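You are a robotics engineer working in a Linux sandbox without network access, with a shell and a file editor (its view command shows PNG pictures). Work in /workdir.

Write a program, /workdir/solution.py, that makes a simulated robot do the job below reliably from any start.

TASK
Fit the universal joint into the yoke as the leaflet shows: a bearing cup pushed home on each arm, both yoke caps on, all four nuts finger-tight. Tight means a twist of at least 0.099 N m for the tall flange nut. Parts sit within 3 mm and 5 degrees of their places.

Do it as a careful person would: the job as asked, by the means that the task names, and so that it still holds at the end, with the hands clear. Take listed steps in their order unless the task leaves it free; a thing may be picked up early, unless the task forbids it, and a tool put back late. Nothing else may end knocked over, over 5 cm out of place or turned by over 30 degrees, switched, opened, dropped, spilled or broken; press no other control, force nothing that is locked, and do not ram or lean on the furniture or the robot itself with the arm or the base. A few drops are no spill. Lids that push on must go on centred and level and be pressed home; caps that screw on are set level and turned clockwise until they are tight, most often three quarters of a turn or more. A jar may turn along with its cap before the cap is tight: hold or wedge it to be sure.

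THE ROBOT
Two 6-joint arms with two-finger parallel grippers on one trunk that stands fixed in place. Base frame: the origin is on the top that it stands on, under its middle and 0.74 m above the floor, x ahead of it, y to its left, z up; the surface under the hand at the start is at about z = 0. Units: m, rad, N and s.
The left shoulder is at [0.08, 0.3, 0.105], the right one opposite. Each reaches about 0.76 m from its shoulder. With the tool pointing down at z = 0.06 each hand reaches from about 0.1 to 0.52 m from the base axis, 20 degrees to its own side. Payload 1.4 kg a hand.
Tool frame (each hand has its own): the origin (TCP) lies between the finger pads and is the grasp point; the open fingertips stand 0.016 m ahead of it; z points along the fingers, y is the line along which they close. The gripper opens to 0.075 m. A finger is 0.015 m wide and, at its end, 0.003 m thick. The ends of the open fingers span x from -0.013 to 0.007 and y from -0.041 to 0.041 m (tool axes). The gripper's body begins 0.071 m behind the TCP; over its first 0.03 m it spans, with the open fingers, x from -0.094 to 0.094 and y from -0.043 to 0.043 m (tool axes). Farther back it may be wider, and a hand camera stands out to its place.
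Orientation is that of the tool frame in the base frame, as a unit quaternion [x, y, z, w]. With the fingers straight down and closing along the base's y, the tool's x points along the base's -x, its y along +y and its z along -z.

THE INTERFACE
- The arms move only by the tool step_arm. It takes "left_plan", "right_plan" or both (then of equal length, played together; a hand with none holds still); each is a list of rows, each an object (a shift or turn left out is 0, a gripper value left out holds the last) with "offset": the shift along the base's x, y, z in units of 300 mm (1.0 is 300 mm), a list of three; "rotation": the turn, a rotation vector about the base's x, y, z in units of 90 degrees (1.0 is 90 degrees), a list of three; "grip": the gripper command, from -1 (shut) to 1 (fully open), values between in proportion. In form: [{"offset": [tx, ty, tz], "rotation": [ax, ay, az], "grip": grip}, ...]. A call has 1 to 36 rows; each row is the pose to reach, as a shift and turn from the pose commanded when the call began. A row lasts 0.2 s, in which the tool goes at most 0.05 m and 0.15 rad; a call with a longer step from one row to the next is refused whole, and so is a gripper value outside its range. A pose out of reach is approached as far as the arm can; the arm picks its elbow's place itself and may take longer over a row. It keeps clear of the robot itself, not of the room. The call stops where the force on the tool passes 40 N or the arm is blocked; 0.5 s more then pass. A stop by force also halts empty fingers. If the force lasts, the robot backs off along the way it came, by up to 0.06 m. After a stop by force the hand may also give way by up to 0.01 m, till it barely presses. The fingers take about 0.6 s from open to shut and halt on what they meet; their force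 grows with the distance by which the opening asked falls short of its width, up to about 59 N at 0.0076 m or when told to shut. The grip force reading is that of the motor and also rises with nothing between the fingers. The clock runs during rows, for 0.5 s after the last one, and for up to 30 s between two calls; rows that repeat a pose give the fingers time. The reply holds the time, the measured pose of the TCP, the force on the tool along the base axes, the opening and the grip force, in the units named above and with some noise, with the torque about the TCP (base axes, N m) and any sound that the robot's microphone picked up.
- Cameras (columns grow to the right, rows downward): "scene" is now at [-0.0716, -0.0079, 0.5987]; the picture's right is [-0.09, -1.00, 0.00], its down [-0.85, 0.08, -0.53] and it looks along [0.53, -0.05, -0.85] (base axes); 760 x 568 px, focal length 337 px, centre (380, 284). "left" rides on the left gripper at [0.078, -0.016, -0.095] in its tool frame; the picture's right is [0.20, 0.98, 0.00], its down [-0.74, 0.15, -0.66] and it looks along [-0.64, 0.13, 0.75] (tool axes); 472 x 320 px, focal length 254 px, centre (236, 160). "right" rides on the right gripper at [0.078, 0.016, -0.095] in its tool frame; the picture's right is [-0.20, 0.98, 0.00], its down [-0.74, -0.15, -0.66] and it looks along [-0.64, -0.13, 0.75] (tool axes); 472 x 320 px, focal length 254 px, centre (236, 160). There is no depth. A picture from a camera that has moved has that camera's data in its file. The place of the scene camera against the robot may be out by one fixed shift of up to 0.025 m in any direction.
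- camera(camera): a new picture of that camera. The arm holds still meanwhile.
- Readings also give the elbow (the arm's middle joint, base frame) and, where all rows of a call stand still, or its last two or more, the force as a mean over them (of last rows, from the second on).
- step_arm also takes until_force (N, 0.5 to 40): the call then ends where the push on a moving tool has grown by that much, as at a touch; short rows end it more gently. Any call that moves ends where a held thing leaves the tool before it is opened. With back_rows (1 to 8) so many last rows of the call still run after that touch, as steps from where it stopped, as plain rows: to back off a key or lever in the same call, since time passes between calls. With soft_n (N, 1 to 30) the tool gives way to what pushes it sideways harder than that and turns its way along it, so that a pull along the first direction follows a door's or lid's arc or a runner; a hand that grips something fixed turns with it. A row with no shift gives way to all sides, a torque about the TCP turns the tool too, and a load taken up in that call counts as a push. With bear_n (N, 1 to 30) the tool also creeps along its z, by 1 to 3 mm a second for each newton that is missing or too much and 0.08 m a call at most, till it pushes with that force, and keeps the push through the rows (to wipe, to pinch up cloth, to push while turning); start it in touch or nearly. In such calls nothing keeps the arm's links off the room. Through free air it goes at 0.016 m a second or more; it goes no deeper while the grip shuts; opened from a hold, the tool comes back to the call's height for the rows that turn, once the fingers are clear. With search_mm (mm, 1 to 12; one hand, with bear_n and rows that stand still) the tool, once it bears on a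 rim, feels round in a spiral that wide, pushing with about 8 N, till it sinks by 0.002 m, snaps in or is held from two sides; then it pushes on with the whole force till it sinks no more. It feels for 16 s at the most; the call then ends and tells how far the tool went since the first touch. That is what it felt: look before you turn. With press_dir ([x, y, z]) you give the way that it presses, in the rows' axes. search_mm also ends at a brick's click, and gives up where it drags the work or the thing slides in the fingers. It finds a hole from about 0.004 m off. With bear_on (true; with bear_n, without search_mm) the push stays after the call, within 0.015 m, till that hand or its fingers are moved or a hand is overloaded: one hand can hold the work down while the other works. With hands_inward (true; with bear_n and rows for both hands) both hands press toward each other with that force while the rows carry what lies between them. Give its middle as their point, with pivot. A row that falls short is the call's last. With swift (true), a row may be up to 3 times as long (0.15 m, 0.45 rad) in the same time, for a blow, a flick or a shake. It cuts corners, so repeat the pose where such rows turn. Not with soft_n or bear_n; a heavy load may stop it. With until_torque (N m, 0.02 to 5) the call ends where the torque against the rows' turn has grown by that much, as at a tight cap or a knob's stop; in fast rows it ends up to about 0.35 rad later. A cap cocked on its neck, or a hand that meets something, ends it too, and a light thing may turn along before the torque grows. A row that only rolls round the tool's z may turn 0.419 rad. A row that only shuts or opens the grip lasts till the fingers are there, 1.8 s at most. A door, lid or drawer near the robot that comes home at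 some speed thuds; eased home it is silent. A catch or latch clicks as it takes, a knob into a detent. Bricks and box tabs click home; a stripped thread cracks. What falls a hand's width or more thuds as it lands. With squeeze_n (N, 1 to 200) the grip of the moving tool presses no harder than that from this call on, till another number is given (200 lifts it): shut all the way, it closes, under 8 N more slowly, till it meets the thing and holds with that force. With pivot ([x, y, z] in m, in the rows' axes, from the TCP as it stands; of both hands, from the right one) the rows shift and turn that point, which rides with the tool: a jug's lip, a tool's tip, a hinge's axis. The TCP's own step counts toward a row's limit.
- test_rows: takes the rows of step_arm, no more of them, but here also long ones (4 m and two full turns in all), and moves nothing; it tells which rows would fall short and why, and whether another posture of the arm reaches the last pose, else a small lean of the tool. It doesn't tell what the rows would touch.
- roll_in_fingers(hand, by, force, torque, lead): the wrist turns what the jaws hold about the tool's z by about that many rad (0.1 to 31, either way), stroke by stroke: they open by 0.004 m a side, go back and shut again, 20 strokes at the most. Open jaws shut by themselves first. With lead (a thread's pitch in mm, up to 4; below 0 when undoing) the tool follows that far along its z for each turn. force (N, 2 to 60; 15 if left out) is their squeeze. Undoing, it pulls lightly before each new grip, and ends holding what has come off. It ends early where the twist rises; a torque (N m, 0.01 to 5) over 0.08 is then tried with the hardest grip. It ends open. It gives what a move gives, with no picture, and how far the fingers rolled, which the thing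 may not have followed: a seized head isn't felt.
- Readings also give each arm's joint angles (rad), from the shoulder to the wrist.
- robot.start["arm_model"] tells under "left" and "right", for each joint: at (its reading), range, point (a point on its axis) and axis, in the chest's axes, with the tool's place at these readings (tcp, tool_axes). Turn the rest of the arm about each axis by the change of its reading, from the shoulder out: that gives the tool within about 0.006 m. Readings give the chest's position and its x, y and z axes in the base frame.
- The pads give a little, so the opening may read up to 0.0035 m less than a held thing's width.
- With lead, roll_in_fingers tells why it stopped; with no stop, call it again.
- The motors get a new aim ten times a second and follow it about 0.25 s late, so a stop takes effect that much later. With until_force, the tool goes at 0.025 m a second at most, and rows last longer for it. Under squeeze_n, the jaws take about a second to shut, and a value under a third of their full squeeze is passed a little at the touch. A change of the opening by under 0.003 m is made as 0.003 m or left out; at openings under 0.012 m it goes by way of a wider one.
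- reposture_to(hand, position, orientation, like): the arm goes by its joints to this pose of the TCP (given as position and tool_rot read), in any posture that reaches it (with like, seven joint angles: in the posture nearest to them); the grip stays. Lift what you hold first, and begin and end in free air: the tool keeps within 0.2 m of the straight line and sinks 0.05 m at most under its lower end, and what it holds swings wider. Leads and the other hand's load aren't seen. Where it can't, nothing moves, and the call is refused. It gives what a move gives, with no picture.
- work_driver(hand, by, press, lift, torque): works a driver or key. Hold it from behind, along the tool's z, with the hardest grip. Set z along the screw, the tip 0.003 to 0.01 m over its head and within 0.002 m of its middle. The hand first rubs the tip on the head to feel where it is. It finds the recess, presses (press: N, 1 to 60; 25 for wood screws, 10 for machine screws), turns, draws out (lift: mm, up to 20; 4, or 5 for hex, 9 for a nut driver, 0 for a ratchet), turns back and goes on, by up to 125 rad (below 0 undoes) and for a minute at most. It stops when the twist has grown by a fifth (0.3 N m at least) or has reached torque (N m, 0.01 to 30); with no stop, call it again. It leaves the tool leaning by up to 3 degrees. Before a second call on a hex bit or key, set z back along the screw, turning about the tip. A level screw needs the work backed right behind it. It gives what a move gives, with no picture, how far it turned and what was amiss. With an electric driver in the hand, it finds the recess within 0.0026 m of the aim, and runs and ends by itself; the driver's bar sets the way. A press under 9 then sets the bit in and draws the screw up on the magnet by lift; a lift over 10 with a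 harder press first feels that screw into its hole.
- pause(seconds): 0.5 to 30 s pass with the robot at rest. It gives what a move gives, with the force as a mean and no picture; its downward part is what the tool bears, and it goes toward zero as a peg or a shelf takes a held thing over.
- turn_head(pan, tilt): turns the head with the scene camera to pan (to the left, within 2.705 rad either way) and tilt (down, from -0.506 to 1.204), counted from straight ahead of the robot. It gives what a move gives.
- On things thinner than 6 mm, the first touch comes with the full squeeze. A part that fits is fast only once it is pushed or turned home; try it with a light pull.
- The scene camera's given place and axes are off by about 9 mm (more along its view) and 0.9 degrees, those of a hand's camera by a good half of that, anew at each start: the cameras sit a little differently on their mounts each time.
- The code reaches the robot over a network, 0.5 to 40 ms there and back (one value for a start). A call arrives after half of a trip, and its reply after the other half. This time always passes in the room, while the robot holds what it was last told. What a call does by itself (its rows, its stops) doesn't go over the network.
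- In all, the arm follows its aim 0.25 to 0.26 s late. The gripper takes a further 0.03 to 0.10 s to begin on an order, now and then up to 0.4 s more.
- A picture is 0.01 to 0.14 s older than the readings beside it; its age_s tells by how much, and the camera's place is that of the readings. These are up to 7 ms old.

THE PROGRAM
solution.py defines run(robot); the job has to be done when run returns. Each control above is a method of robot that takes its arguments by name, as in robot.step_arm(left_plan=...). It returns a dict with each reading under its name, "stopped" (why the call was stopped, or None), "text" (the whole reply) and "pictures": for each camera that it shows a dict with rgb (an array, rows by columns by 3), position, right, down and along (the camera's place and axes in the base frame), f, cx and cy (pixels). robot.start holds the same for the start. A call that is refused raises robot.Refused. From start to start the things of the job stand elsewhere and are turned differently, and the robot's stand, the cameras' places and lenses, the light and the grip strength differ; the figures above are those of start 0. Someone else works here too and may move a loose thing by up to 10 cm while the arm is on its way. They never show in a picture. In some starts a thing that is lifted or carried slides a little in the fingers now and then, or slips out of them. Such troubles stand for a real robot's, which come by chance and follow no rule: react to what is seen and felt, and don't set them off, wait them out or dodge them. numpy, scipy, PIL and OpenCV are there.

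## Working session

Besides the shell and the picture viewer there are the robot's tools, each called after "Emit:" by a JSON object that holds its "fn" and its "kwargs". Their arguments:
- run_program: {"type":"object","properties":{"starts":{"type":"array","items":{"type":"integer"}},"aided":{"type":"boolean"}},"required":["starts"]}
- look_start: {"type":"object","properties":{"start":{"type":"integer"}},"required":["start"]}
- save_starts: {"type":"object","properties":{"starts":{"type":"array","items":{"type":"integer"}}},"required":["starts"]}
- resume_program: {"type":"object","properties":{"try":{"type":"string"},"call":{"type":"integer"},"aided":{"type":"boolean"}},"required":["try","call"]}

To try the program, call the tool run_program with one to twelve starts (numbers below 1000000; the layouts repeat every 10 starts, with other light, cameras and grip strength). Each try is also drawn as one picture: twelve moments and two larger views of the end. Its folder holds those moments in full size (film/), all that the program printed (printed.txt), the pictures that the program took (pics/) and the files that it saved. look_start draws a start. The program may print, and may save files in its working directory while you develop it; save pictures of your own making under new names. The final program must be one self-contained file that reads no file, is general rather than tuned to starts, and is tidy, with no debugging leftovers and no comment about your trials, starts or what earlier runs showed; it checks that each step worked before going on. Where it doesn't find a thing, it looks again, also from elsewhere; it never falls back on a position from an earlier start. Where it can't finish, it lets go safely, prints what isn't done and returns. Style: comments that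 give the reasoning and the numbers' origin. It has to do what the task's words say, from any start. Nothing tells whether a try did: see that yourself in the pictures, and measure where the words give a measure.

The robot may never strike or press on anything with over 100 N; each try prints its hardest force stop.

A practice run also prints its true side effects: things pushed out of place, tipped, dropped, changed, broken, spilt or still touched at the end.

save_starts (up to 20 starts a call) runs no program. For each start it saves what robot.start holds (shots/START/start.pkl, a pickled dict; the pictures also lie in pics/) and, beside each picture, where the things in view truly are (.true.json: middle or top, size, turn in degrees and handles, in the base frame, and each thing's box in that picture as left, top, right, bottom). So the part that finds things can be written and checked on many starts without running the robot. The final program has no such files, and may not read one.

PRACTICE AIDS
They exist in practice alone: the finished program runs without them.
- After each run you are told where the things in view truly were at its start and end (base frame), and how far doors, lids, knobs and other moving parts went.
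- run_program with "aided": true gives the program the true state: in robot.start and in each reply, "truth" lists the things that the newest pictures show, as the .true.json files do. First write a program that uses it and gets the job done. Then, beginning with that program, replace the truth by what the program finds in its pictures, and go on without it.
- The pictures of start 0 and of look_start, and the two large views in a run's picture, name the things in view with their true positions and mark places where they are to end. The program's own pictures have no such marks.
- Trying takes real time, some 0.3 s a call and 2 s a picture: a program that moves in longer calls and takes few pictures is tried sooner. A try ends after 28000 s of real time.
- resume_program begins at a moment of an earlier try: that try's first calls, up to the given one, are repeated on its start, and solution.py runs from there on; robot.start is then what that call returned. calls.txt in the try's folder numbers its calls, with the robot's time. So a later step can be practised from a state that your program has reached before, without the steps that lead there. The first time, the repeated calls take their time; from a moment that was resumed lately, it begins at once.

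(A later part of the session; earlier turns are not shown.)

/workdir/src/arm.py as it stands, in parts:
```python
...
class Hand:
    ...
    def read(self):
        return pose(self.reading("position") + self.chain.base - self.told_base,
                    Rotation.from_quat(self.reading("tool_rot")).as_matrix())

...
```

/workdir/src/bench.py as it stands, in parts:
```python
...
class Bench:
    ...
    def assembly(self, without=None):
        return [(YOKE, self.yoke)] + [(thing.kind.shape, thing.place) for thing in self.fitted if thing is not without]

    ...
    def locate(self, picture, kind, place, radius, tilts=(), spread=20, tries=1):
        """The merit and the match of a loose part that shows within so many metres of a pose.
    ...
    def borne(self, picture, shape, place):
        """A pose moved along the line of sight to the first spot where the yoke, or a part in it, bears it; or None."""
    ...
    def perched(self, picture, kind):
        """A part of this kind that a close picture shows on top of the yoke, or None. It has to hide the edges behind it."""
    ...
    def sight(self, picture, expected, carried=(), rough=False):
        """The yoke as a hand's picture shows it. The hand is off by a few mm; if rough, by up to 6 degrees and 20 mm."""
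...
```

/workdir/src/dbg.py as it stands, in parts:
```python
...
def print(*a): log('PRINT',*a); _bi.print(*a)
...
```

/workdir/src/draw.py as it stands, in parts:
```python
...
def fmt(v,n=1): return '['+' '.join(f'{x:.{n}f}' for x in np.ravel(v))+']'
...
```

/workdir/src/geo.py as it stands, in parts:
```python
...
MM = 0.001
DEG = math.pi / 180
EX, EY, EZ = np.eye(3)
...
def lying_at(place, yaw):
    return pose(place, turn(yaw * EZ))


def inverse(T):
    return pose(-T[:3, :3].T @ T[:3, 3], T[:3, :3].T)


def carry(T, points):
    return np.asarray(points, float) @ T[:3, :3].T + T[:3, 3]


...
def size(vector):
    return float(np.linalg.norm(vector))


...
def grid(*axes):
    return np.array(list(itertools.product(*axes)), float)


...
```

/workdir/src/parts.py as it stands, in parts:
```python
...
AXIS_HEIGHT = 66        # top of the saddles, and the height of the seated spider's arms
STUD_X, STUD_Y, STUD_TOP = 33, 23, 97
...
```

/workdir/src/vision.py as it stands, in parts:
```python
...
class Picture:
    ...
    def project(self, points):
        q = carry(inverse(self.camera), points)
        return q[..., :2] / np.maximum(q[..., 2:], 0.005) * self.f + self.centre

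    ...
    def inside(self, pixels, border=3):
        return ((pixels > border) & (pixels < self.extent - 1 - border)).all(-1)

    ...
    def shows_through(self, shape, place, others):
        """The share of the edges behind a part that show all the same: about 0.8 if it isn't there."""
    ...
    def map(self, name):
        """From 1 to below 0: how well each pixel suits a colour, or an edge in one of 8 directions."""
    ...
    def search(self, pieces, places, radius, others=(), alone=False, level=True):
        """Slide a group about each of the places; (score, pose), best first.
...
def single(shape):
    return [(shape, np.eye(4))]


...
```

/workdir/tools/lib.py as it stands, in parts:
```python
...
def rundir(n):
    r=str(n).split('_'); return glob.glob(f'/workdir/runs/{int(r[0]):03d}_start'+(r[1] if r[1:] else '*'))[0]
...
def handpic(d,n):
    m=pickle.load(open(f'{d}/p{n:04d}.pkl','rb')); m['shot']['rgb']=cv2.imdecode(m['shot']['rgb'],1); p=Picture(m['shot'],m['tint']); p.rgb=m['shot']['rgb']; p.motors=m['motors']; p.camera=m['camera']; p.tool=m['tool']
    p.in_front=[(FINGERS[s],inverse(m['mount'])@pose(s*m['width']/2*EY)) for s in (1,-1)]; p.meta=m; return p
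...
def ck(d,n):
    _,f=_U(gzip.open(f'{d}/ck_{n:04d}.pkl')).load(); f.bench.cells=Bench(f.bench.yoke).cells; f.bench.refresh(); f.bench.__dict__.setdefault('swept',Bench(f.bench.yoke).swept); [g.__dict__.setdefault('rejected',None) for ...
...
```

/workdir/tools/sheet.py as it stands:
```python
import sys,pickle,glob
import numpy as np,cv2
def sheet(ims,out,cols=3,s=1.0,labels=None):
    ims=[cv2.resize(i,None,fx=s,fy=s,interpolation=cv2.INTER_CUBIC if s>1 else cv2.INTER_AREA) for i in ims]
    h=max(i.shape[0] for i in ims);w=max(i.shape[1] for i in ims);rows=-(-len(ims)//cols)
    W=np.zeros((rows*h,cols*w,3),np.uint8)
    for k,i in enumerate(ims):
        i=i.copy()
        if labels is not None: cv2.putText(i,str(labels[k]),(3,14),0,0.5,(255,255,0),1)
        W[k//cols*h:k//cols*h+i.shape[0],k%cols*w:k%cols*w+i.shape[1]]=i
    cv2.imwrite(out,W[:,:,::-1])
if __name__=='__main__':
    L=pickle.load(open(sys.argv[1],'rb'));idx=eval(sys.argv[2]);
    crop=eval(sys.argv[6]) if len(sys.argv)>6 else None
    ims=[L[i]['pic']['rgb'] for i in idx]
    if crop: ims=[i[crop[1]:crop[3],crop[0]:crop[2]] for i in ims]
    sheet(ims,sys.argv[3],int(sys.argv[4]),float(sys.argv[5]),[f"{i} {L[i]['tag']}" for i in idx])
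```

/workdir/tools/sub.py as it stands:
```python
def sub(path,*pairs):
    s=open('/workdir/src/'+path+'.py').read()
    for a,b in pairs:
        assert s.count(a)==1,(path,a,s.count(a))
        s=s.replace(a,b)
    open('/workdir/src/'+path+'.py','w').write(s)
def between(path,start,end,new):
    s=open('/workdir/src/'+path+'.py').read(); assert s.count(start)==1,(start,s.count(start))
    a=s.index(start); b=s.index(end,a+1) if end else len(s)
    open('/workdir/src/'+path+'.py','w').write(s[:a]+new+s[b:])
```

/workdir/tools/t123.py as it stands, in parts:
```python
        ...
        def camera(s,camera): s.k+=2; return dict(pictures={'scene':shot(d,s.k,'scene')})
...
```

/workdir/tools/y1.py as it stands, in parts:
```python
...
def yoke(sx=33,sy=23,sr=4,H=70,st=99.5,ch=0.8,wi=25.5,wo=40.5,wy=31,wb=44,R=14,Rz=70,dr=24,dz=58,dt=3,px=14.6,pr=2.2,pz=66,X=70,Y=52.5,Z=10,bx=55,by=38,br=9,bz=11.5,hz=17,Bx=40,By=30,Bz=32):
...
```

```bash
cd /workdir && cat src/vision.py src/kinds.py
```

```text
# ---------------------------------------------------------------- pictures

# Tints as (log red/blue, log green/the other two), counted from the bench's green: that takes
# out each camera's colour cast, and being ratios they do not change in a shadow.
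TINTS = {"green": (0, 0), "wood": (0.52, -0.13), "yellow": (1.53, 0.32), "blue": (-0.45, -0.13),
         "brown": (0.45, -0.23), "red": (1.45, -0.55), "grey": (0.12, -0.18)}
BALL = unit(np.delete(grid(*[(-1, 0, 1)] * 3), 13, axis=0))     # 26 points of a unit ball


class Match:
    """A shape's pose in a picture, the share of its edge points that were found, and how many were in view."""

    def __init__(self, place, share, count):
        self.place, self.share, self.count = place, share, count


class Picture:
    def __init__(self, shot, bench_tint=None):
        self.smooth = cv2.GaussianBlur(shot["rgb"].astype(np.float32), (0, 0), 0.6)
        self.f, self.centre = shot["f"], np.array([shot["cx"], shot["cy"]]) - 0.5
        self.extent = np.array(self.smooth.shape[1::-1])
        u, _, v = np.linalg.svd(np.array([shot["right"], shot["down"], shot["along"]]).T)
        self.told = pose(shot["position"], u @ v)
        self.camera = self.told
        self.in_front = []      # (shape, pose in the camera's frame) of the camera's own fingers
        self.counting = True    # the pixels that count in a search
        logs = np.log(self.smooth + 4)
        tint = np.dstack([logs[..., 0] - logs[..., 2], logs[..., 1] - (logs[..., 0] + logs[..., 2]) / 2])
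        self.light = self.smooth.mean(2)
        bench = (tint[..., 1] > 0.13) & (np.abs(tint[..., 0] + 0.05) < 0.3) & (self.light > 40)
        if bench.mean() > 0.1:
            bench_tint = (np.median(tint[bench], axis=0), float(np.median(self.light[bench])))
        self.bench_tint = bench_tint or (np.array([-0.05, 0.19]), 90.0)
        self.tint = (tint - self.bench_tint[0]).astype(np.float32)
        self.light /= self.bench_tint[1]
        self._maps = {}

    def seen_from(self, camera):
        """The same picture, with nothing known to be in front, as if taken from another pose."""
        other = copy.copy(self)
        other.camera, other.in_front = camera, []
        return other

    def project(self, points):
        q = carry(inverse(self.camera), points)
        return q[..., :2] / np.maximum(q[..., 2:], 0.005) * self.f + self.centre

    def rays(self, pixels):
        flat = (np.asarray(pixels, float) - self.centre) / self.f
        return np.concatenate([flat, np.ones_like(flat[..., :1])], -1) @ self.camera[:3, :3].T

    def on_level(self, pixels, height):
        """Where the rays through these pixels meet a level plane."""
        rays = self.rays(pixels)
        return self.camera[:3, 3] + rays * (height - self.camera[2, 3]) / np.minimum(rays[..., 2:], -0.02)

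    def inside(self, pixels, border=3):
        return ((pixels > border) & (pixels < self.extent - 1 - border)).all(-1)

    def visible(self, points, others=()):
        """Which points are in the picture and behind neither the fingers nor the other things."""
        seen = self.inside(self.project(points)) & (carry(inverse(self.camera), points)[:, 2] > 0.02)
        for shape, place in self.fingers() + list(others):
            back, index = inverse(place), np.flatnonzero(seen)
            seen[index] = ~shape.hides(carry(back, self.camera[:3, 3]), carry(back, points[index]), 0.6 * MM)
        return seen

    def cover(self, solids=(), berth=0.0, balls=()):
        """Which pixels are covered by these (shape, pose), grown by the berth, or by these (centre, radius)."""
        mask, back = np.zeros(self.light.shape, np.uint8), inverse(self.camera)
        hulls = [carry(place, corners)[:, None] + berth * BALL for shape, place in solids for corners, _ in shape.pieces]
        for hull in hulls + [centre + radius * BALL for centre, radius in balls]:
            hull = hull.reshape(-1, 3)
            if carry(back, hull)[:, 2].max() > 0.02:
                cv2.fillConvexPoly(mask, cv2.convexHull(self.project(hull).round().astype(np.int32)), 1)
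        return mask > 0

    def fingers(self):
        return [(shape, self.camera @ T) for shape, T in self.in_front]

    def trace(self, shape, place, others=()):
        """The visible edge points of a shape: weights, places, pixels and normals in the picture."""
        eye = carry(inverse(place), self.camera[:3, 3])
        local = shape.outline(eye)
        index = np.flatnonzero(~shape.hides(eye, local, -0.3 * MM))
        index = index[self.visible(carry(place, local[index]), others)]
        points = carry(place, local[index])
        pixels = self.project(points)
        along = self.project(points + 1e-4 * shape.tangents[index] @ place[:3, :3].T) - pixels
        # Edges that fall on one line of the picture are to count once. Points lie about 2.5 mm apart.
        flat = (pixels * size(eye) / self.f / (2 * MM)).astype(np.float32)
        crowd = np.exp(-(flat[:, :1] - flat[:, 0]) ** 2 - (flat[:, 1:] - flat[:, 1]) ** 2).sum(1)
        return shape.weights[index] / np.maximum(crowd / 1.5, 1), points, pixels, unit(along[:, ::-1] * [1, -1])

    def nearest_edges(self, pixels, normals, reach):
        """For each point: how far along its normal a colour step lies (pixels), and how clear it is."""
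        steps = np.arange(-reach - 1, reach + 1.01, 0.5)
        line = pixels[:, None] + steps[:, None] * normals[:, None]
        side = normals[:, None, ::-1] * [1, -1]
        colours = sum(cv2.remap(self.smooth, (line + k * side).astype(np.float32), None, cv2.INTER_CUBIC,
                                borderMode=cv2.BORDER_REPLICATE) for k in (-1, 0, 1)) / 3
        slope = np.linalg.norm(colours[:, 2:] - colours[:, :-2], axis=2)
        middle, steps = slope[:, 1:-1], steps[2:-2]
        clear = middle / (middle + 6 + 0.08 * colours[:, 2:-2].mean(2))
        peak = (middle > slope[:, :-2]) & (middle >= slope[:, 2:])
        merit = peak * clear * np.exp(-0.5 * (steps / (0.6 * reach)) ** 2)
        rows, k = np.arange(len(pixels)), merit.argmax(1)
        a, b, c = slope[rows, k], slope[rows, k + 1], slope[rows, k + 2]
        found = merit[rows, k] > 0
        return found * (steps[k] + 0.25 * (a - c) / np.minimum(a - 2 * b + c, -1e-6)), found * clear[rows, k]

    def fit(self, pieces, start, expected, firmness, others=(), reaches=(4, 3, 2, 2)):
        """Move a rigid group of (shape, pose in the group) till its edges lie on the picture's.

        Beside the edges, the expected pose pulls with the given firmness.
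        """
        place, share, count = start, 0.0, 0
        for reach in reaches:
            placed = [(shape, place @ T) for shape, T in pieces]
            traces = [self.trace(*one, placed[:k] + placed[k + 1:] + list(others)) for k, one in enumerate(placed)]
            weights, points, pixels, normals = (np.concatenate(column) for column in zip(*traces))
            if len(points) < 12:
                return Match(start, 0.0, 0)
            offsets, clear = self.nearest_edges(pixels, normals, reach)
            q = carry(inverse(self.camera), points)
            push = (np.c_[normals, -(normals * q[:, :2]).sum(1) / q[:, 2]] * self.f / q[:, 2:]) @ self.camera[:3, :3].T
            slopes = np.c_[push, np.cross(points - place[:3, 3], push)]
            step, pull = np.zeros(6), firmness @ gap(place, expected)
            for _ in range(5):
                left = offsets - slopes @ step
                trust = weights * clear ** 2 / (1 + (left / (0.2 * reach)) ** 2) / (0.25 * reach) ** 2
                step = np.linalg.solve(slopes.T @ (slopes * trust[:, None]) + firmness, slopes.T @ (trust * offsets) + pull)
            place, count = nudged(place, step), len(points)
            share = float(np.average((np.abs(left) < 0.8) & (clear > 0.2), weights=weights))
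        return Match(place, share, count)

    def shows_through(self, shape, place, others):
        """The share of the edges behind a part that show all the same: about 0.8 if it isn't there."""
        back, shown = inverse(place), [0.5] * 4
        for k, other in enumerate(others):
            _, points, pixels, normals = self.trace(*other, others[:k] + others[k + 1:])
            behind = shape.hides(carry(back, self.camera[:3, 3]), carry(back, points), -MM)
            if behind.any():
                offsets, clear = self.nearest_edges(pixels[behind], normals[behind], 2)
                shown += list((np.abs(offsets) < 1) & (clear > 0.2))
        return float(np.mean(shown))

    def like(self, name, slack=1.0):
        """From 1 to 0: how near each pixel's tint is to a named one."""
        a, b = TINTS[name]
        spread = slack * (0.09 + 0.25 * abs(a)), slack * (0.055 + 0.2 * abs(b))
        return np.exp(-0.5 * (((self.tint[..., 0] - a) / spread[0]) ** 2 + ((self.tint[..., 1] - b) / spread[1]) ** 2))

    def map(self, name):
        """From 1 to below 0: how well each pixel suits a colour, or an edge in one of 8 directions."""
        if name not in self._maps:
            if name in range(8):
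                gx, gy = (cv2.Sobel(self.smooth, cv2.CV_32F, *d) / 8 for d in ((1, 0), (0, 1)))
                xx, xy, yy = (gx * gx).sum(2), (gx * gy).sum(2), (gy * gy).sum(2)
                slope, angle = np.sqrt(xx + yy), 0.5 * np.arctan2(2 * xy, xx - yy)
                clear = slope / (slope + 6 + 0.08 * self.smooth.mean(2))
                for k in range(8):      # 0.27 is the mean of the eighth power of a cosine
                    aligned = clear * (np.cos(angle - k * math.pi / 8) ** 8 - 0.27)
                    self._maps[k] = cv2.GaussianBlur(aligned.astype(np.float32), (0, 0), 0.8)
                return self._maps[name]
            if name == "ground":
                value = np.max([self.like(n) for n in ("green", "wood", "blue")], 0) * np.clip(self.light / 0.3, 0, 1)
            elif name == "dark":
                value = np.clip((0.65 - self.light) / 0.25, 0, 1) * self.like("grey", 2.2)
            elif name == "dull":
                value = np.maximum(np.clip((1.2 - self.light) / 0.35, 0, 1) * self.like("grey", 1.5), self.map("dark") + 0.5)
            elif name == "bright":
                value = np.clip((self.light - 0.7) / 0.5, 0, 1) * self.like("grey", 1.6) * (1 - self.like("green"))
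            else:
                value = self.like(name)
            self._maps[name] = (value - 0.5).astype(np.float32)
        return self._maps[name]

    def template(self, pieces, place, others=(), alone=False):
        """What the picture should show of a group: (map, pixel, weight), the weights adding up to 1 or 2.

        Alone: bench, board or plate should show all round it.
        """
        placed = [(shape, place @ T) for shape, T in pieces]
        edges, colours, rim = [], [], []
        for k, (shape, T) in enumerate(placed):
            rest = placed[:k] + placed[k + 1:] + list(others)
            weights, points, pixels, normals = self.trace(shape, T, rest)
            directions = np.round(np.arctan2(normals[:, 1], normals[:, 0]) / (math.pi / 8)).astype(int) % 8
            edges += zip(directions.tolist(), pixels, weights)
            eye = carry(inverse(T), self.camera[:3, 3])
            spots = carry(T, shape.spots)
            seen = ~shape.hides(eye, shape.spots + 0.3 * MM * unit(eye - shape.spots), -0.2 * MM) & self.visible(spots, rest)
            colours += [(name, pixel, 1.0) for name, pixel, ok in zip(shape.spot_colours, self.project(spots), seen) if ok]
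            if alone and len(points):
                beside = np.vstack([pixels[::3] + way * 3 * normals[::3] for way in (1, -1)])
                far = self.camera[:3, 3] + unit(self.rays(beside)) * (size(eye) + 0.05)
                free = ~shape.hides(eye, carry(inverse(T), far), 2 * size(eye) / self.f) & self.visible(far, rest)
                rim += [("ground", pixel, 1.0) for pixel in beside[free]]
        if len(edges) < 12:
            return []
        return [(name, pixel, share * weight / sum(entry[2] for entry in group))
                for group, share in ((edges, 1.0), (colours, 0.35), (rim, 0.3)) for name, pixel, weight in group]

    def slide(self, template, radius):
        """The best score of a template within so many pixels of where it is, and the shift to there."""
        span = 2 * radius + 1
        scores, padded = np.zeros((span, span), np.float32), {}
        for name, pixel, weight in template:
            if name not in padded:
                padded[name] = np.pad(self.map(name) * self.counting, radius)
            x, y = int(pixel[0] + 0.5), int(pixel[1] + 0.5)
            scores += np.float32(weight) * padded[name][y:y + span, x:x + span]
        y, x = np.unravel_index(scores.argmax(), scores.shape)
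        return float(scores[y, x]), np.array([x - radius, y - radius])

    def search(self, pieces, places, radius, others=(), alone=False, level=True):
        """Slide a group about each of the places; (score, pose), best first.

        Level: it keeps its height, else its distance from the camera.
        """
        results = []
        for place in places:
            template = self.template(pieces, place, others, alone)
            if template:
                score, shift = self.slide(template, radius)
                middle = np.mean([pixel for _, pixel, _ in template], axis=0)
                if level:
                    moved = np.diff(self.on_level([middle, middle + shift], place[2, 3]), axis=0)[0]
                else:
                    moved = np.diff(self.rays([middle, middle + shift]), axis=0)[0] * carry(inverse(self.camera), place[:3, 3])[2]
                results.append((score, pose(moved) @ place))
        return sorted(results, key=lambda result: -result[0])


def single(shape):
    return [(shape, np.eye(4))]


def in_the_way(solids, point, eyes, margin):
    """For each eye: how many of the (shape, pose), grown by the margin, hide the point from it."""
    return sum(shape.hides(carry(inverse(place), point), carry(inverse(place), eyes), margin) for shape, place in solids)


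# ---------------------------------------------------------------- how the parts lie and are held

SIGHT = np.array([-0.6, 0, 0.8])        # from a hand's camera to its fingertips, in the tool's axes


def hanging(yaw, pitch=0.0):
    """Axes of a tool that points down, its camera looking toward yaw; pitch leans the fingers that way."""
    return turn(yaw * EZ) @ turn(-pitch * EY) @ np.diag([-1.0, 1, -1])


def finger_points(width):
    one = FINGER_SKIN + width / 2 * EY
    return np.vstack([one, one * [1, -1, 1]])


class Grasps:
    """Poses of the tool in a part's frame, the part's width between the pads, and what speaks against each."""

    def __init__(self, entries):
        self.poses, self.widths, self.costs = (np.array(column, float) for column in zip(*entries))

    def tilted(self, angle):
        """The same with the part turned about the line between the pads."""
        return Grasps(zip([spin(angle * T[:3, 1]) @ T for T in self.poses], self.widths, self.costs))


def pinches(yaw, contacts, pitches=range(0, 360, 10), spots=((0, 12), (3.5, 12.6), (-3.5, 12.6))):
    """Tool poses that put a spot of the pads, 3 to 4 mm inside their edge, on a point of the part."""
    return [pose(np.array(contact) * MM - axes @ (x, 0, z) * MM, axes) for contact in contacts for x, z in spots
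            for axes in (hanging(yaw * DEG, pitch * DEG) for pitch in pitches)]


def on_pads(tool, first, last):
    """How many mm of a part's x axis, between two marks, lie well inside the pads."""
    x, _, z = carry(inverse(tool), np.outer(np.arange(first, last + 0.1, 0.2), EX) * MM).T / MM
    return 0.2 * np.sum((np.abs(x) < 6) & (z < 14.8))


def cup_grasps():
    """The pads touch a cup along a line, which has to be long enough even where the hand is a millimetre off.

    A cup that the camera sees end on shows poorly how it sits in the fingers.
    """
    for T in pinches(0, [(x, 0, 0) for x in (-6.3, -4.5, -2, 3)]):
        covered = on_pads(T, 1 - CUP_HALF, CUP_HALF - CUP_SEAL)
        if covered > 3.9:
            end_on = abs(T[0, :3] @ SIGHT) > math.cos(22 * DEG)
            yield T, 2 * CUP_RADIUS * MM, 6 / covered - 0.4 + 0.8 * end_on


def cap_grasps():
    """Across the bridge or a leg; or end to end, which leaves the fingers only 4 mm a side to spare.

    A cap that the camera sees end on, or that is held far from its middle, shows poorly how it sits.
    """
    for x, z, cost in ((0, 6.3, 0.0), (19, 3, 0.15), (-19, 3, 0.15)):
        for T in pinches(0, [(x, 0, z)]):
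            yield T, 16 * MM, cost + 1.2 * (T[0, :3] @ SIGHT) ** 8
    for T in pinches(90, [(0, 0, 0)]):
        yield T, 66 * MM, 0.8


def nut_grasps():
    """By two flats, or less well by two corners; 1.5 mm above the middle the tips stay off the flange.

    One that lies on its side can also be carried into the open by its two ends, and one on its head by the flange.
    """
    for yaw, width, cost in ((0, 13, 0.0), (90, 15, 1.0)):
        for T in pinches(yaw, [(0, 0, 1.5)]):
            yield T, width * MM, cost + 0.3 * (1 + T[2, 2])
    for side in (1, -1):
        for T in pinches(0, [(0, 0, 0)], range(0, 60, 10), [(0, 12), (4.5, 12.6), (-4.5, 12.6)]):
            yield spin(side * 90 * DEG * EX) @ T, NUT_HEIGHT * MM, 0.3
    for T in pinches(90, [(0, 0, -6)], (140, 150, 210, 220)):
        yield T, 16.4 * MM, 1.0


def spider_grasps():
    """Only a leaning pad's corner gets down to the hub between two arms.

    Held by an arm, it may droop. There the fingers have to stay off the shoulder, which is thicker up to 24 mm out.
    """
    shoulder = grid((18, 22, 25.5), [0], (-4, 0, 4)) * MM
    for T in pinches(0, [(x, 0, 0) for x in (32.5, 34.5, 36.5)], spots=[(0, 11)]):
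        covered = on_pads(T, 24, ARM_END - 1.6)
        if covered > 7 and FINGERS[1].distance(carry(inverse(T), shoulder) + 0.0015 * EY).min() > 0:
            yield T, 16 * MM, 20 / covered
    for pitch in (35, 40, 45):
        for T in pinches(45, [(-0.7, -0.7, 3)], [pitch], [(7, 15.8)]):
            yield T, 34 * MM, abs(pitch - 40) / 20


def pushes():
    """Poses of the shut fingers with their tips, and nothing else, against the plane x = 0 from behind."""
    skin = finger_points(0)
    for lean, azimuth, twist in grid((0, 20, 40, 55, 65, 80), range(0, 360, 30), range(0, 360, 30)) * DEG:
        axes = turn(azimuth * EX) @ hanging(0, math.pi / 2 - lean) @ turn(twist * EZ)
        points = skin @ axes.T
        foremost = points[:, 0] > points[:, 0].max() - 0.5 * MM
        if skin[foremost, 2].min() > 15 * MM:
            yield pose(-points[foremost].mean(0), axes)


def shoves():
    """Poses of the shut fingers with their tips over the origin and their lowest point on the plane z = 0."""
    for yaw, pitch, lean in grid(range(0, 360, 15), range(-40, 61, 10), range(-45, 46, 15)) * DEG:
        tool = pose(axes=hanging(yaw, pitch) @ turn(lean * EX)) @ pose(-FINGER_SKIN[0] * EZ)
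        yield pose(-carry(tool, finger_points(0))[:, 2].min() * EZ) @ tool


class Kind:
    """A kind of part. Each rest is (turn vector in degrees, height in mm, degrees of yaw after which it repeats).

    Put down leaning by one of the tilts, half of what would topple it, it still falls on the face meant.
    In the last rest it may be found turned about its own z by one of the rolls.
    """

    def __init__(self, name, count, shape, area, weight, symmetries, rests, tilts, grasps, rolls=()):
        self.name, self.count, self.shape = name, count, shape
        self.weight = weight            # N, from its volume in steel
        self.area = area * MM * MM      # what it covers of the bench
        self.tilts = [0.0] + [sign * tilt * DEG for tilt in tilts for sign in (1, -1)]
        self.symmetries, self.grasps = np.array(symmetries), Grasps(grasps)
        self.rests = [(pose(height * MM * EZ, turn(np.array(vector) * DEG)), period * DEG) for vector, height, period in rests]
        self.looks = self.rests + [(self.rests[-1][0] @ spin(roll * DEG * EZ), self.rests[-1][1]) for roll in rolls]

    def at_rest(self, place):
        """The rest on the bare bench that is nearest to a pose."""
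        options = [(rest, place @ symmetry) for rest, _ in self.rests for symmetry in self.symmetries]
        rest, place = max(options, key=lambda option: option[0][2, :3] @ option[1][2, :3])
        return lying_at(place[:3, 3] * [1, 1, 0], turn_vector(place[:3, :3] @ rest[:3, :3].T)[2]) @ rest


def turns_about(axis, count):
    return [spin(2 * math.pi * k / count * axis) for k in range(count)]


SPIDERS = Kind("spider", 1, SPIDER, 2800, 2.8, [a @ b for a in turns_about(EZ, 4) for b in turns_about(EX, 2)],
               [((0, 0, 0), 12, 90)], [], spider_grasps())
CUPS = Kind("cup", 4, CUP, 700, 0.5, turns_about(EX, 24),
            [((0, 0, 0), CUP_RADIUS, 360), ((0, -90, 0), CUP_HALF, 15), ((0, 90, 0), CUP_HALF, 15)], [17], cup_grasps())
CAPS = Kind("cap", 2, CAP, 1700, 1.0, turns_about(EZ, 2),
            [((0, 0, 0), CAP_HEIGHT / 2, 180), ((180, 0, 0), CAP_HEIGHT / 2, 180), ((90, 0, 0), 8, 360)], [20], cap_grasps())
NUTS = Kind("nut", 4, NUT, 280, 0.1, turns_about(EZ, 6),
            [((0, 0, 0), NUT_HEIGHT / 2, 60), ((180, 0, 0), NUT_HEIGHT / 2, 60), ((93, 0, 0), 7.3, 360)], [15, 28],
            nut_grasps(), rolls=[-20, 20])
KINDS, PUSHES, SHOVES = (SPIDERS, CAPS, CUPS, NUTS), np.array(list(pushes())), np.array(list(shoves()))
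```

```bash
cd /workdir && cat > /tmp/e1.py <<'EOF'
exec(open('/workdir/tools/sub.py').read())
between('bench','    def perched(self','    def sight(self','''    def perched(self, pictures, kind):
        """A part of this kind on top of the yoke, or None.

        Among so many edges some fit by chance. A true part fits from all sides, and hides the edges behind it.
        """
        def merit(picture, place):
            merit, match = self.locate(picture, kind, place, 0.002, spread=3)
            return merit - picture.shows_through(kind.shape, match.place, self.assembly()) if match else 0.0

        guesses = []
        for picture in pictures:
            found = []
            for spot in carry(self.yoke, grid((-STUD_X, 0, STUD_X), (-STUD_Y, 0, STUD_Y), [AXIS_HEIGHT + 12]) * MM):
                places = [lying_at(spot, yaw) @ rest for rest, period in kind.looks for yaw in np.arange(0, period, 15 * DEG)]
                radius = int(0.016 * picture.f / size(spot - picture.camera[:3, 3]))
                found += [self.borne(picture, kind.shape, start) for _, start in picture.search(single(kind.shape), places, radius)[:3]]
            guesses += sorted((place for place in found if place is not None), key=lambda place: -merit(picture, place))[:4]
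        return sorted([(np.array([merit(picture, place) for picture in pictures]), place) for place in guesses], key=lambda g: -g[0].mean())

''')
EOF
python3 /tmp/e1.py; cat tools/sub.py; cat tools/env.py; cat > tools/t125.py <<'EOF'
exec(open('/workdir/tools/lib.py').read())
from multiprocessing import Pool
cv2.setNumThreads(1)
d=rundir(sys.argv[1]); f=ck(d,int(sys.argv[2])); b=f.bench; kind=globals()[sys.argv[3]]
def get(n):
    p=handpic(d,n); top=carry(b.yoke,0.09*EZ)
    if size(p.camera[:3,3]-top)>0.26 or not p.inside(p.project(top),40) or p.meta['width']<0.06: return None
    m=b.sight(p,b.yoke)
    if m.share<0.62: return None
    p.camera=b.yoke@inverse(m.place)@p.camera; p.n=n; return p
ns=[int(x[-8:-4]) for x in sorted(glob.glob(d+'/p[0-9]*.pkl'))]; ns=[n for n in ns if int(sys.argv[4])<=n<=int(sys.argv[5])]
P=[p for p in map(get,ns) if p]; print([p.n for p in P])
rng=np.random.default_rng(0)
def one(k):
    ps=[P[i] for i in T[k]]; t=time.time(); g=b.perched(ps,kind)
    return f'{[p.n for p in ps]} {time.time()-t:.0f}s '+' | '.join(f'{x[0].mean():.2f} {fmt(x[0],2)} {fmt((inverse(b.yoke)@x[1])[:3,3]*1e3,0)}' for x in g[:3])
T=[rng.choice(len(P),3,replace=False) for _ in range(int(sys.argv[6]))]
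for r in Pool(2).map(one,range(len(T))): print(r)
EOF
OMP_NUM_THREADS=1 python3 tools/t125.py 53_161 1020 NUTS 1013 1270 8
```

```text
def sub(path,*pairs):
    s=open('/workdir/src/'+path+'.py').read()
    for a,b in pairs:
        assert s.count(a)==1,(path,a,s.count(a))
        s=s.replace(a,b)
    open('/workdir/src/'+path+'.py','w').write(s)
def between(path,start,end,new):
    s=open('/workdir/src/'+path+'.py').read(); assert s.count(start)==1,(start,s.count(start))
    a=s.index(start); b=s.index(end,a+1) if end else len(s)
    open('/workdir/src/'+path+'.py','w').write(s[:a]+new+s[b:])
import sys,pickle,json,time,glob;sys.path.insert(0,'/workdir/tools')
from sheet import sheet
import os
for _m in ('geo','parts','vision','kinds','arm','bench','plan','scout','job','draw'):
    if os.path.exists(f'/workdir/src/{_m}.py'): exec(compile(open(f'/workdir/src/{_m}.py').read(),f'/workdir/src/{_m}.py','exec'))
np.set_printoptions(linewidth=200,suppress=True)
[1013, 1018, 1020, 1022, 1024, 1028, 1033, 1039, 1063, 1073, 1084, 1098, 1102, 1106, 1111, 1120, 1124, 1135, 1139, 1156, 1188, 1190, 1192, 1199, 1201, 1208, 1219, 1221, 1229, 1235, 1246, 1267]
[1156, 1124, 1208] 15s 0.62 [0.64 0.37 0.85] [-32 10 93] | 0.54 [0.44 0.31 0.87] [-33 9 94] | 0.49 [0.45 0.16 0.86] [-32 8 93]
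[1013, 1020, 1018] 17s 0.72 [0.73 0.73 0.71] [-32 10 93] | 0.55 [0.53 0.53 0.60] [-30 10 94] | 0.54 [0.51 0.44 0.68] [-34 10 94]
[1156, 1124, 1229] 15s 0.56 [0.65 0.45 0.58] [-32 10 93] | 0.56 [0.62 0.45 0.61] [-32 10 93] | 0.56 [0.65 0.49 0.52] [-32 10 94]
[1190, 1135, 1156] 15s 0.63 [0.60 0.65 0.64] [-34 13 92] | 0.63 [0.46 0.76 0.66] [-30 11 94] | 0.62 [0.46 0.74 0.65] [-30 10 95]
[1208, 1190, 1063] 15s 0.63 [0.90 0.56 0.43] [-31 10 93] | 0.62 [0.85 0.58 0.43] [-32 10 93] | 0.57 [0.60 0.60 0.50] [-34 13 92]
[1208, 1135, 1018] 18s 0.78 [0.92 0.62 0.79] [-30 10 93] | 0.73 [0.85 0.54 0.81] [-32 10 93] | 0.68 [0.86 0.42 0.76] [-32 8 93]
[1028, 1208, 1020] 17s 0.74 [0.65 0.85 0.74] [-32 10 93] | 0.58 [0.30 0.86 0.58] [-32 8 93] | 0.54 [0.16 0.87 0.59] [-33 9 94]
[1073, 1124, 1020] 18s 0.57 [0.51 0.49 0.71] [-33 11 95] | 0.34 [0.60 0.32 0.11] [-33 11 95] | 0.30 [0.60 0.23 0.06] [-32 9 94]
```

```bash
cd /workdir && sed -e 's/for x in g\[:3\])/for x in [x for x in g if size((inverse(b.yoke)@x[1])[:3,3]*1e3-np.array([-32,10,93]))>8][:3])/' tools/t125.py > tools/t126.py && OMP_NUM_THREADS=1 python3 tools/t126.py 53_161 1020 NUTS 1013 1270 14; OMP_NUM_THREADS=1 python3 tools/t126.py 53_161 1020 CUPS 1013 1270 4;  OMP_NUM_THREADS=1 python3 tools/t126.py 53_161 1020 CAPS 1013 1270 2
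```

```text
[1013, 1018, 1020, 1022, 1024, 1028, 1033, 1039, 1063, 1073, 1084, 1098, 1102, 1106, 1111, 1120, 1124, 1135, 1139, 1156, 1188, 1190, 1192, 1199, 1201, 1208, 1219, 1221, 1229, 1235, 1246, 1267]
[1156, 1124, 1208] 17s 0.10 [0.03 0.34 -0.05] [-14 -10 86] | 0.09 [-0.10 0.41 -0.03] [11 -21 84] | 0.09 [0.15 0.21 -0.09] [25 -6 93]
[1013, 1020, 1018] 17s 0.08 [0.53 -0.40 0.13] [-4 18 83] | 0.04 [-0.38 0.50 -0.01] [-7 -15 83] | 0.01 [-0.23 0.05 0.21] [-9 -1 82]
[1156, 1124, 1229] 15s 0.12 [0.15 0.21 0.00] [25 -6 93] | 0.03 [0.03 0.34 -0.27] [-14 -10 86] | -0.01 [-0.10 0.41 -0.33] [11 -21 84]
[1190, 1135, 1156] 16s 0.21 [0.00 0.49 0.13] [29 -28 106] | -0.01 [0.00 -0.13 0.10] [29 -19 106] | -0.01 [0.00 -0.26 0.22] [30 -19 106]
[1208, 1190, 1063] 16s -0.17 [-0.74 0.50 -0.26] [-13 -41 86] | -0.18 [-0.21 0.00 -0.34] [-8 31 88] | -0.20 [-0.20 0.01 -0.42] [-14 38 82]
[1208, 1135, 1018] 18s -0.03 [0.00 0.49 -0.58] [29 -28 106]
[1028, 1208, 1020] 16s 0.19 [-0.04 0.11 0.50] [-7 -15 83] | 0.04 [0.08 -0.22 0.24] [-6 43 87] | 0.01 [0.05 -0.28 0.24] [-6 44 87]
[1073, 1124, 1020] 17s 0.20 [-0.01 0.21 0.40] [-12 -8 87] | 0.16 [0.06 -0.07 0.50] [-7 -15 83] | 0.07 [-0.25 0.34 0.13] [-14 -10 86]
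[1013, 1267, 1102] 18s 0.32 [0.53 -0.01 0.44] [-4 18 83] | 0.05 [-0.17 0.09 0.23] [-3 -3 82] | -0.07 [-0.30 -0.09 0.17] [-31 -13 106]
[1267, 1124, 1188] 17s 0.16 [0.21 0.16 0.10] [-22 1 92] | 0.02 [-0.04 0.41 -0.31] [11 -21 84] | -0.01 [-0.24 0.34 -0.14] [-14 -10 86]
[1192, 1098, 1111] 16s 0.14 [0.12 0.45 -0.17] [-8 8 87] | 0.11 [0.00 -0.22 0.57] [2 3 87] | 0.04 [0.00 0.39 -0.26] [30 1 94]
[1235, 1098, 1190] 17s 0.10 [0.18 0.13 0.00] [8 19 86] | 0.08 [0.26 -0.02 0.00] [4 18 88] | 0.07 [-0.01 0.45 -0.21] [-8 8 87]
[1208, 1192, 1190] 14s 0.00 [0.00 0.00 0.00] [1 -30 19] | 0.00 [0.00 0.00 0.00] [35 -46 19] | 0.00 [0.00 0.00 0.00] [40 -58 19]
[1024, 1135, 1199] 17s 0.17 [0.11 0.02 0.39] [-11 5 87] | 0.05 [0.00 -0.19 0.33] [-16 10 86] | -0.04 [-0.07 -0.37 0.33] [-9 5 87]
[1013, 1018, 1020, 1022, 1024, 1028, 1033, 1039, 1063, 1073, 1084, 1098, 1102, 1106, 1111, 1120, 1124, 1135, 1139, 1156, 1188, 1190, 1192, 1199, 1201, 1208, 1219, 1221, 1229, 1235, 1246, 1267]
[1156, 1124, 1208] 15s -0.07 [0.19 -0.07 -0.32] [-15 -3 95] | -0.09 [0.29 -0.28 -0.28] [-12 23 93] | -0.09 [-0.14 0.14 -0.28] [-5 6 89]
[1013, 1020, 1018] 15s -0.04 [0.04 0.01 -0.18] [-9 9 88] | -0.06 [-0.08 -0.12 0.03] [-26 7 99] | -0.11 [-0.18 0.40 -0.55] [-22 -19 112]
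[1156, 1124, 1229] 15s -0.01 [-0.14 0.14 -0.04] [-5 6 89] | -0.01 [-0.09 -0.35 0.40] [-3 -3 89] | -0.03 [-0.17 -0.29 0.38] [-2 -4 89]
[1190, 1135, 1156] 13s 0.09 [0.39 0.04 -0.17] [-9 -17 89] | 0.08 [0.64 -0.30 -0.11] [6 2 93] | -0.01 [0.32 -0.23 -0.11] [-8 -22 89]
[1013, 1018, 1020, 1022, 1024, 1028, 1033, 1039, 1063, 1073, 1084, 1098, 1102, 1106, 1111, 1120, 1124, 1135, 1139, 1156, 1188, 1190, 1192, 1199, 1201, 1208, 1219, 1221, 1229, 1235, 1246, 1267]
[1156, 1124, 1208] 19s 0.00 [0.20 -0.01 -0.19] [17 -10 90] | -0.01 [0.19 -0.15 -0.08] [21 -10 89] | -0.03 [-0.04 -0.24 0.19] [21 -0 89]
[1013, 1020, 1018] 19s 0.13 [0.20 0.19 -0.00] [-33 31 97] | 0.07 [0.10 0.22 -0.11] [-32 29 94] | 0.03 [-0.16 -0.08 0.32] [-26 26 93]
```

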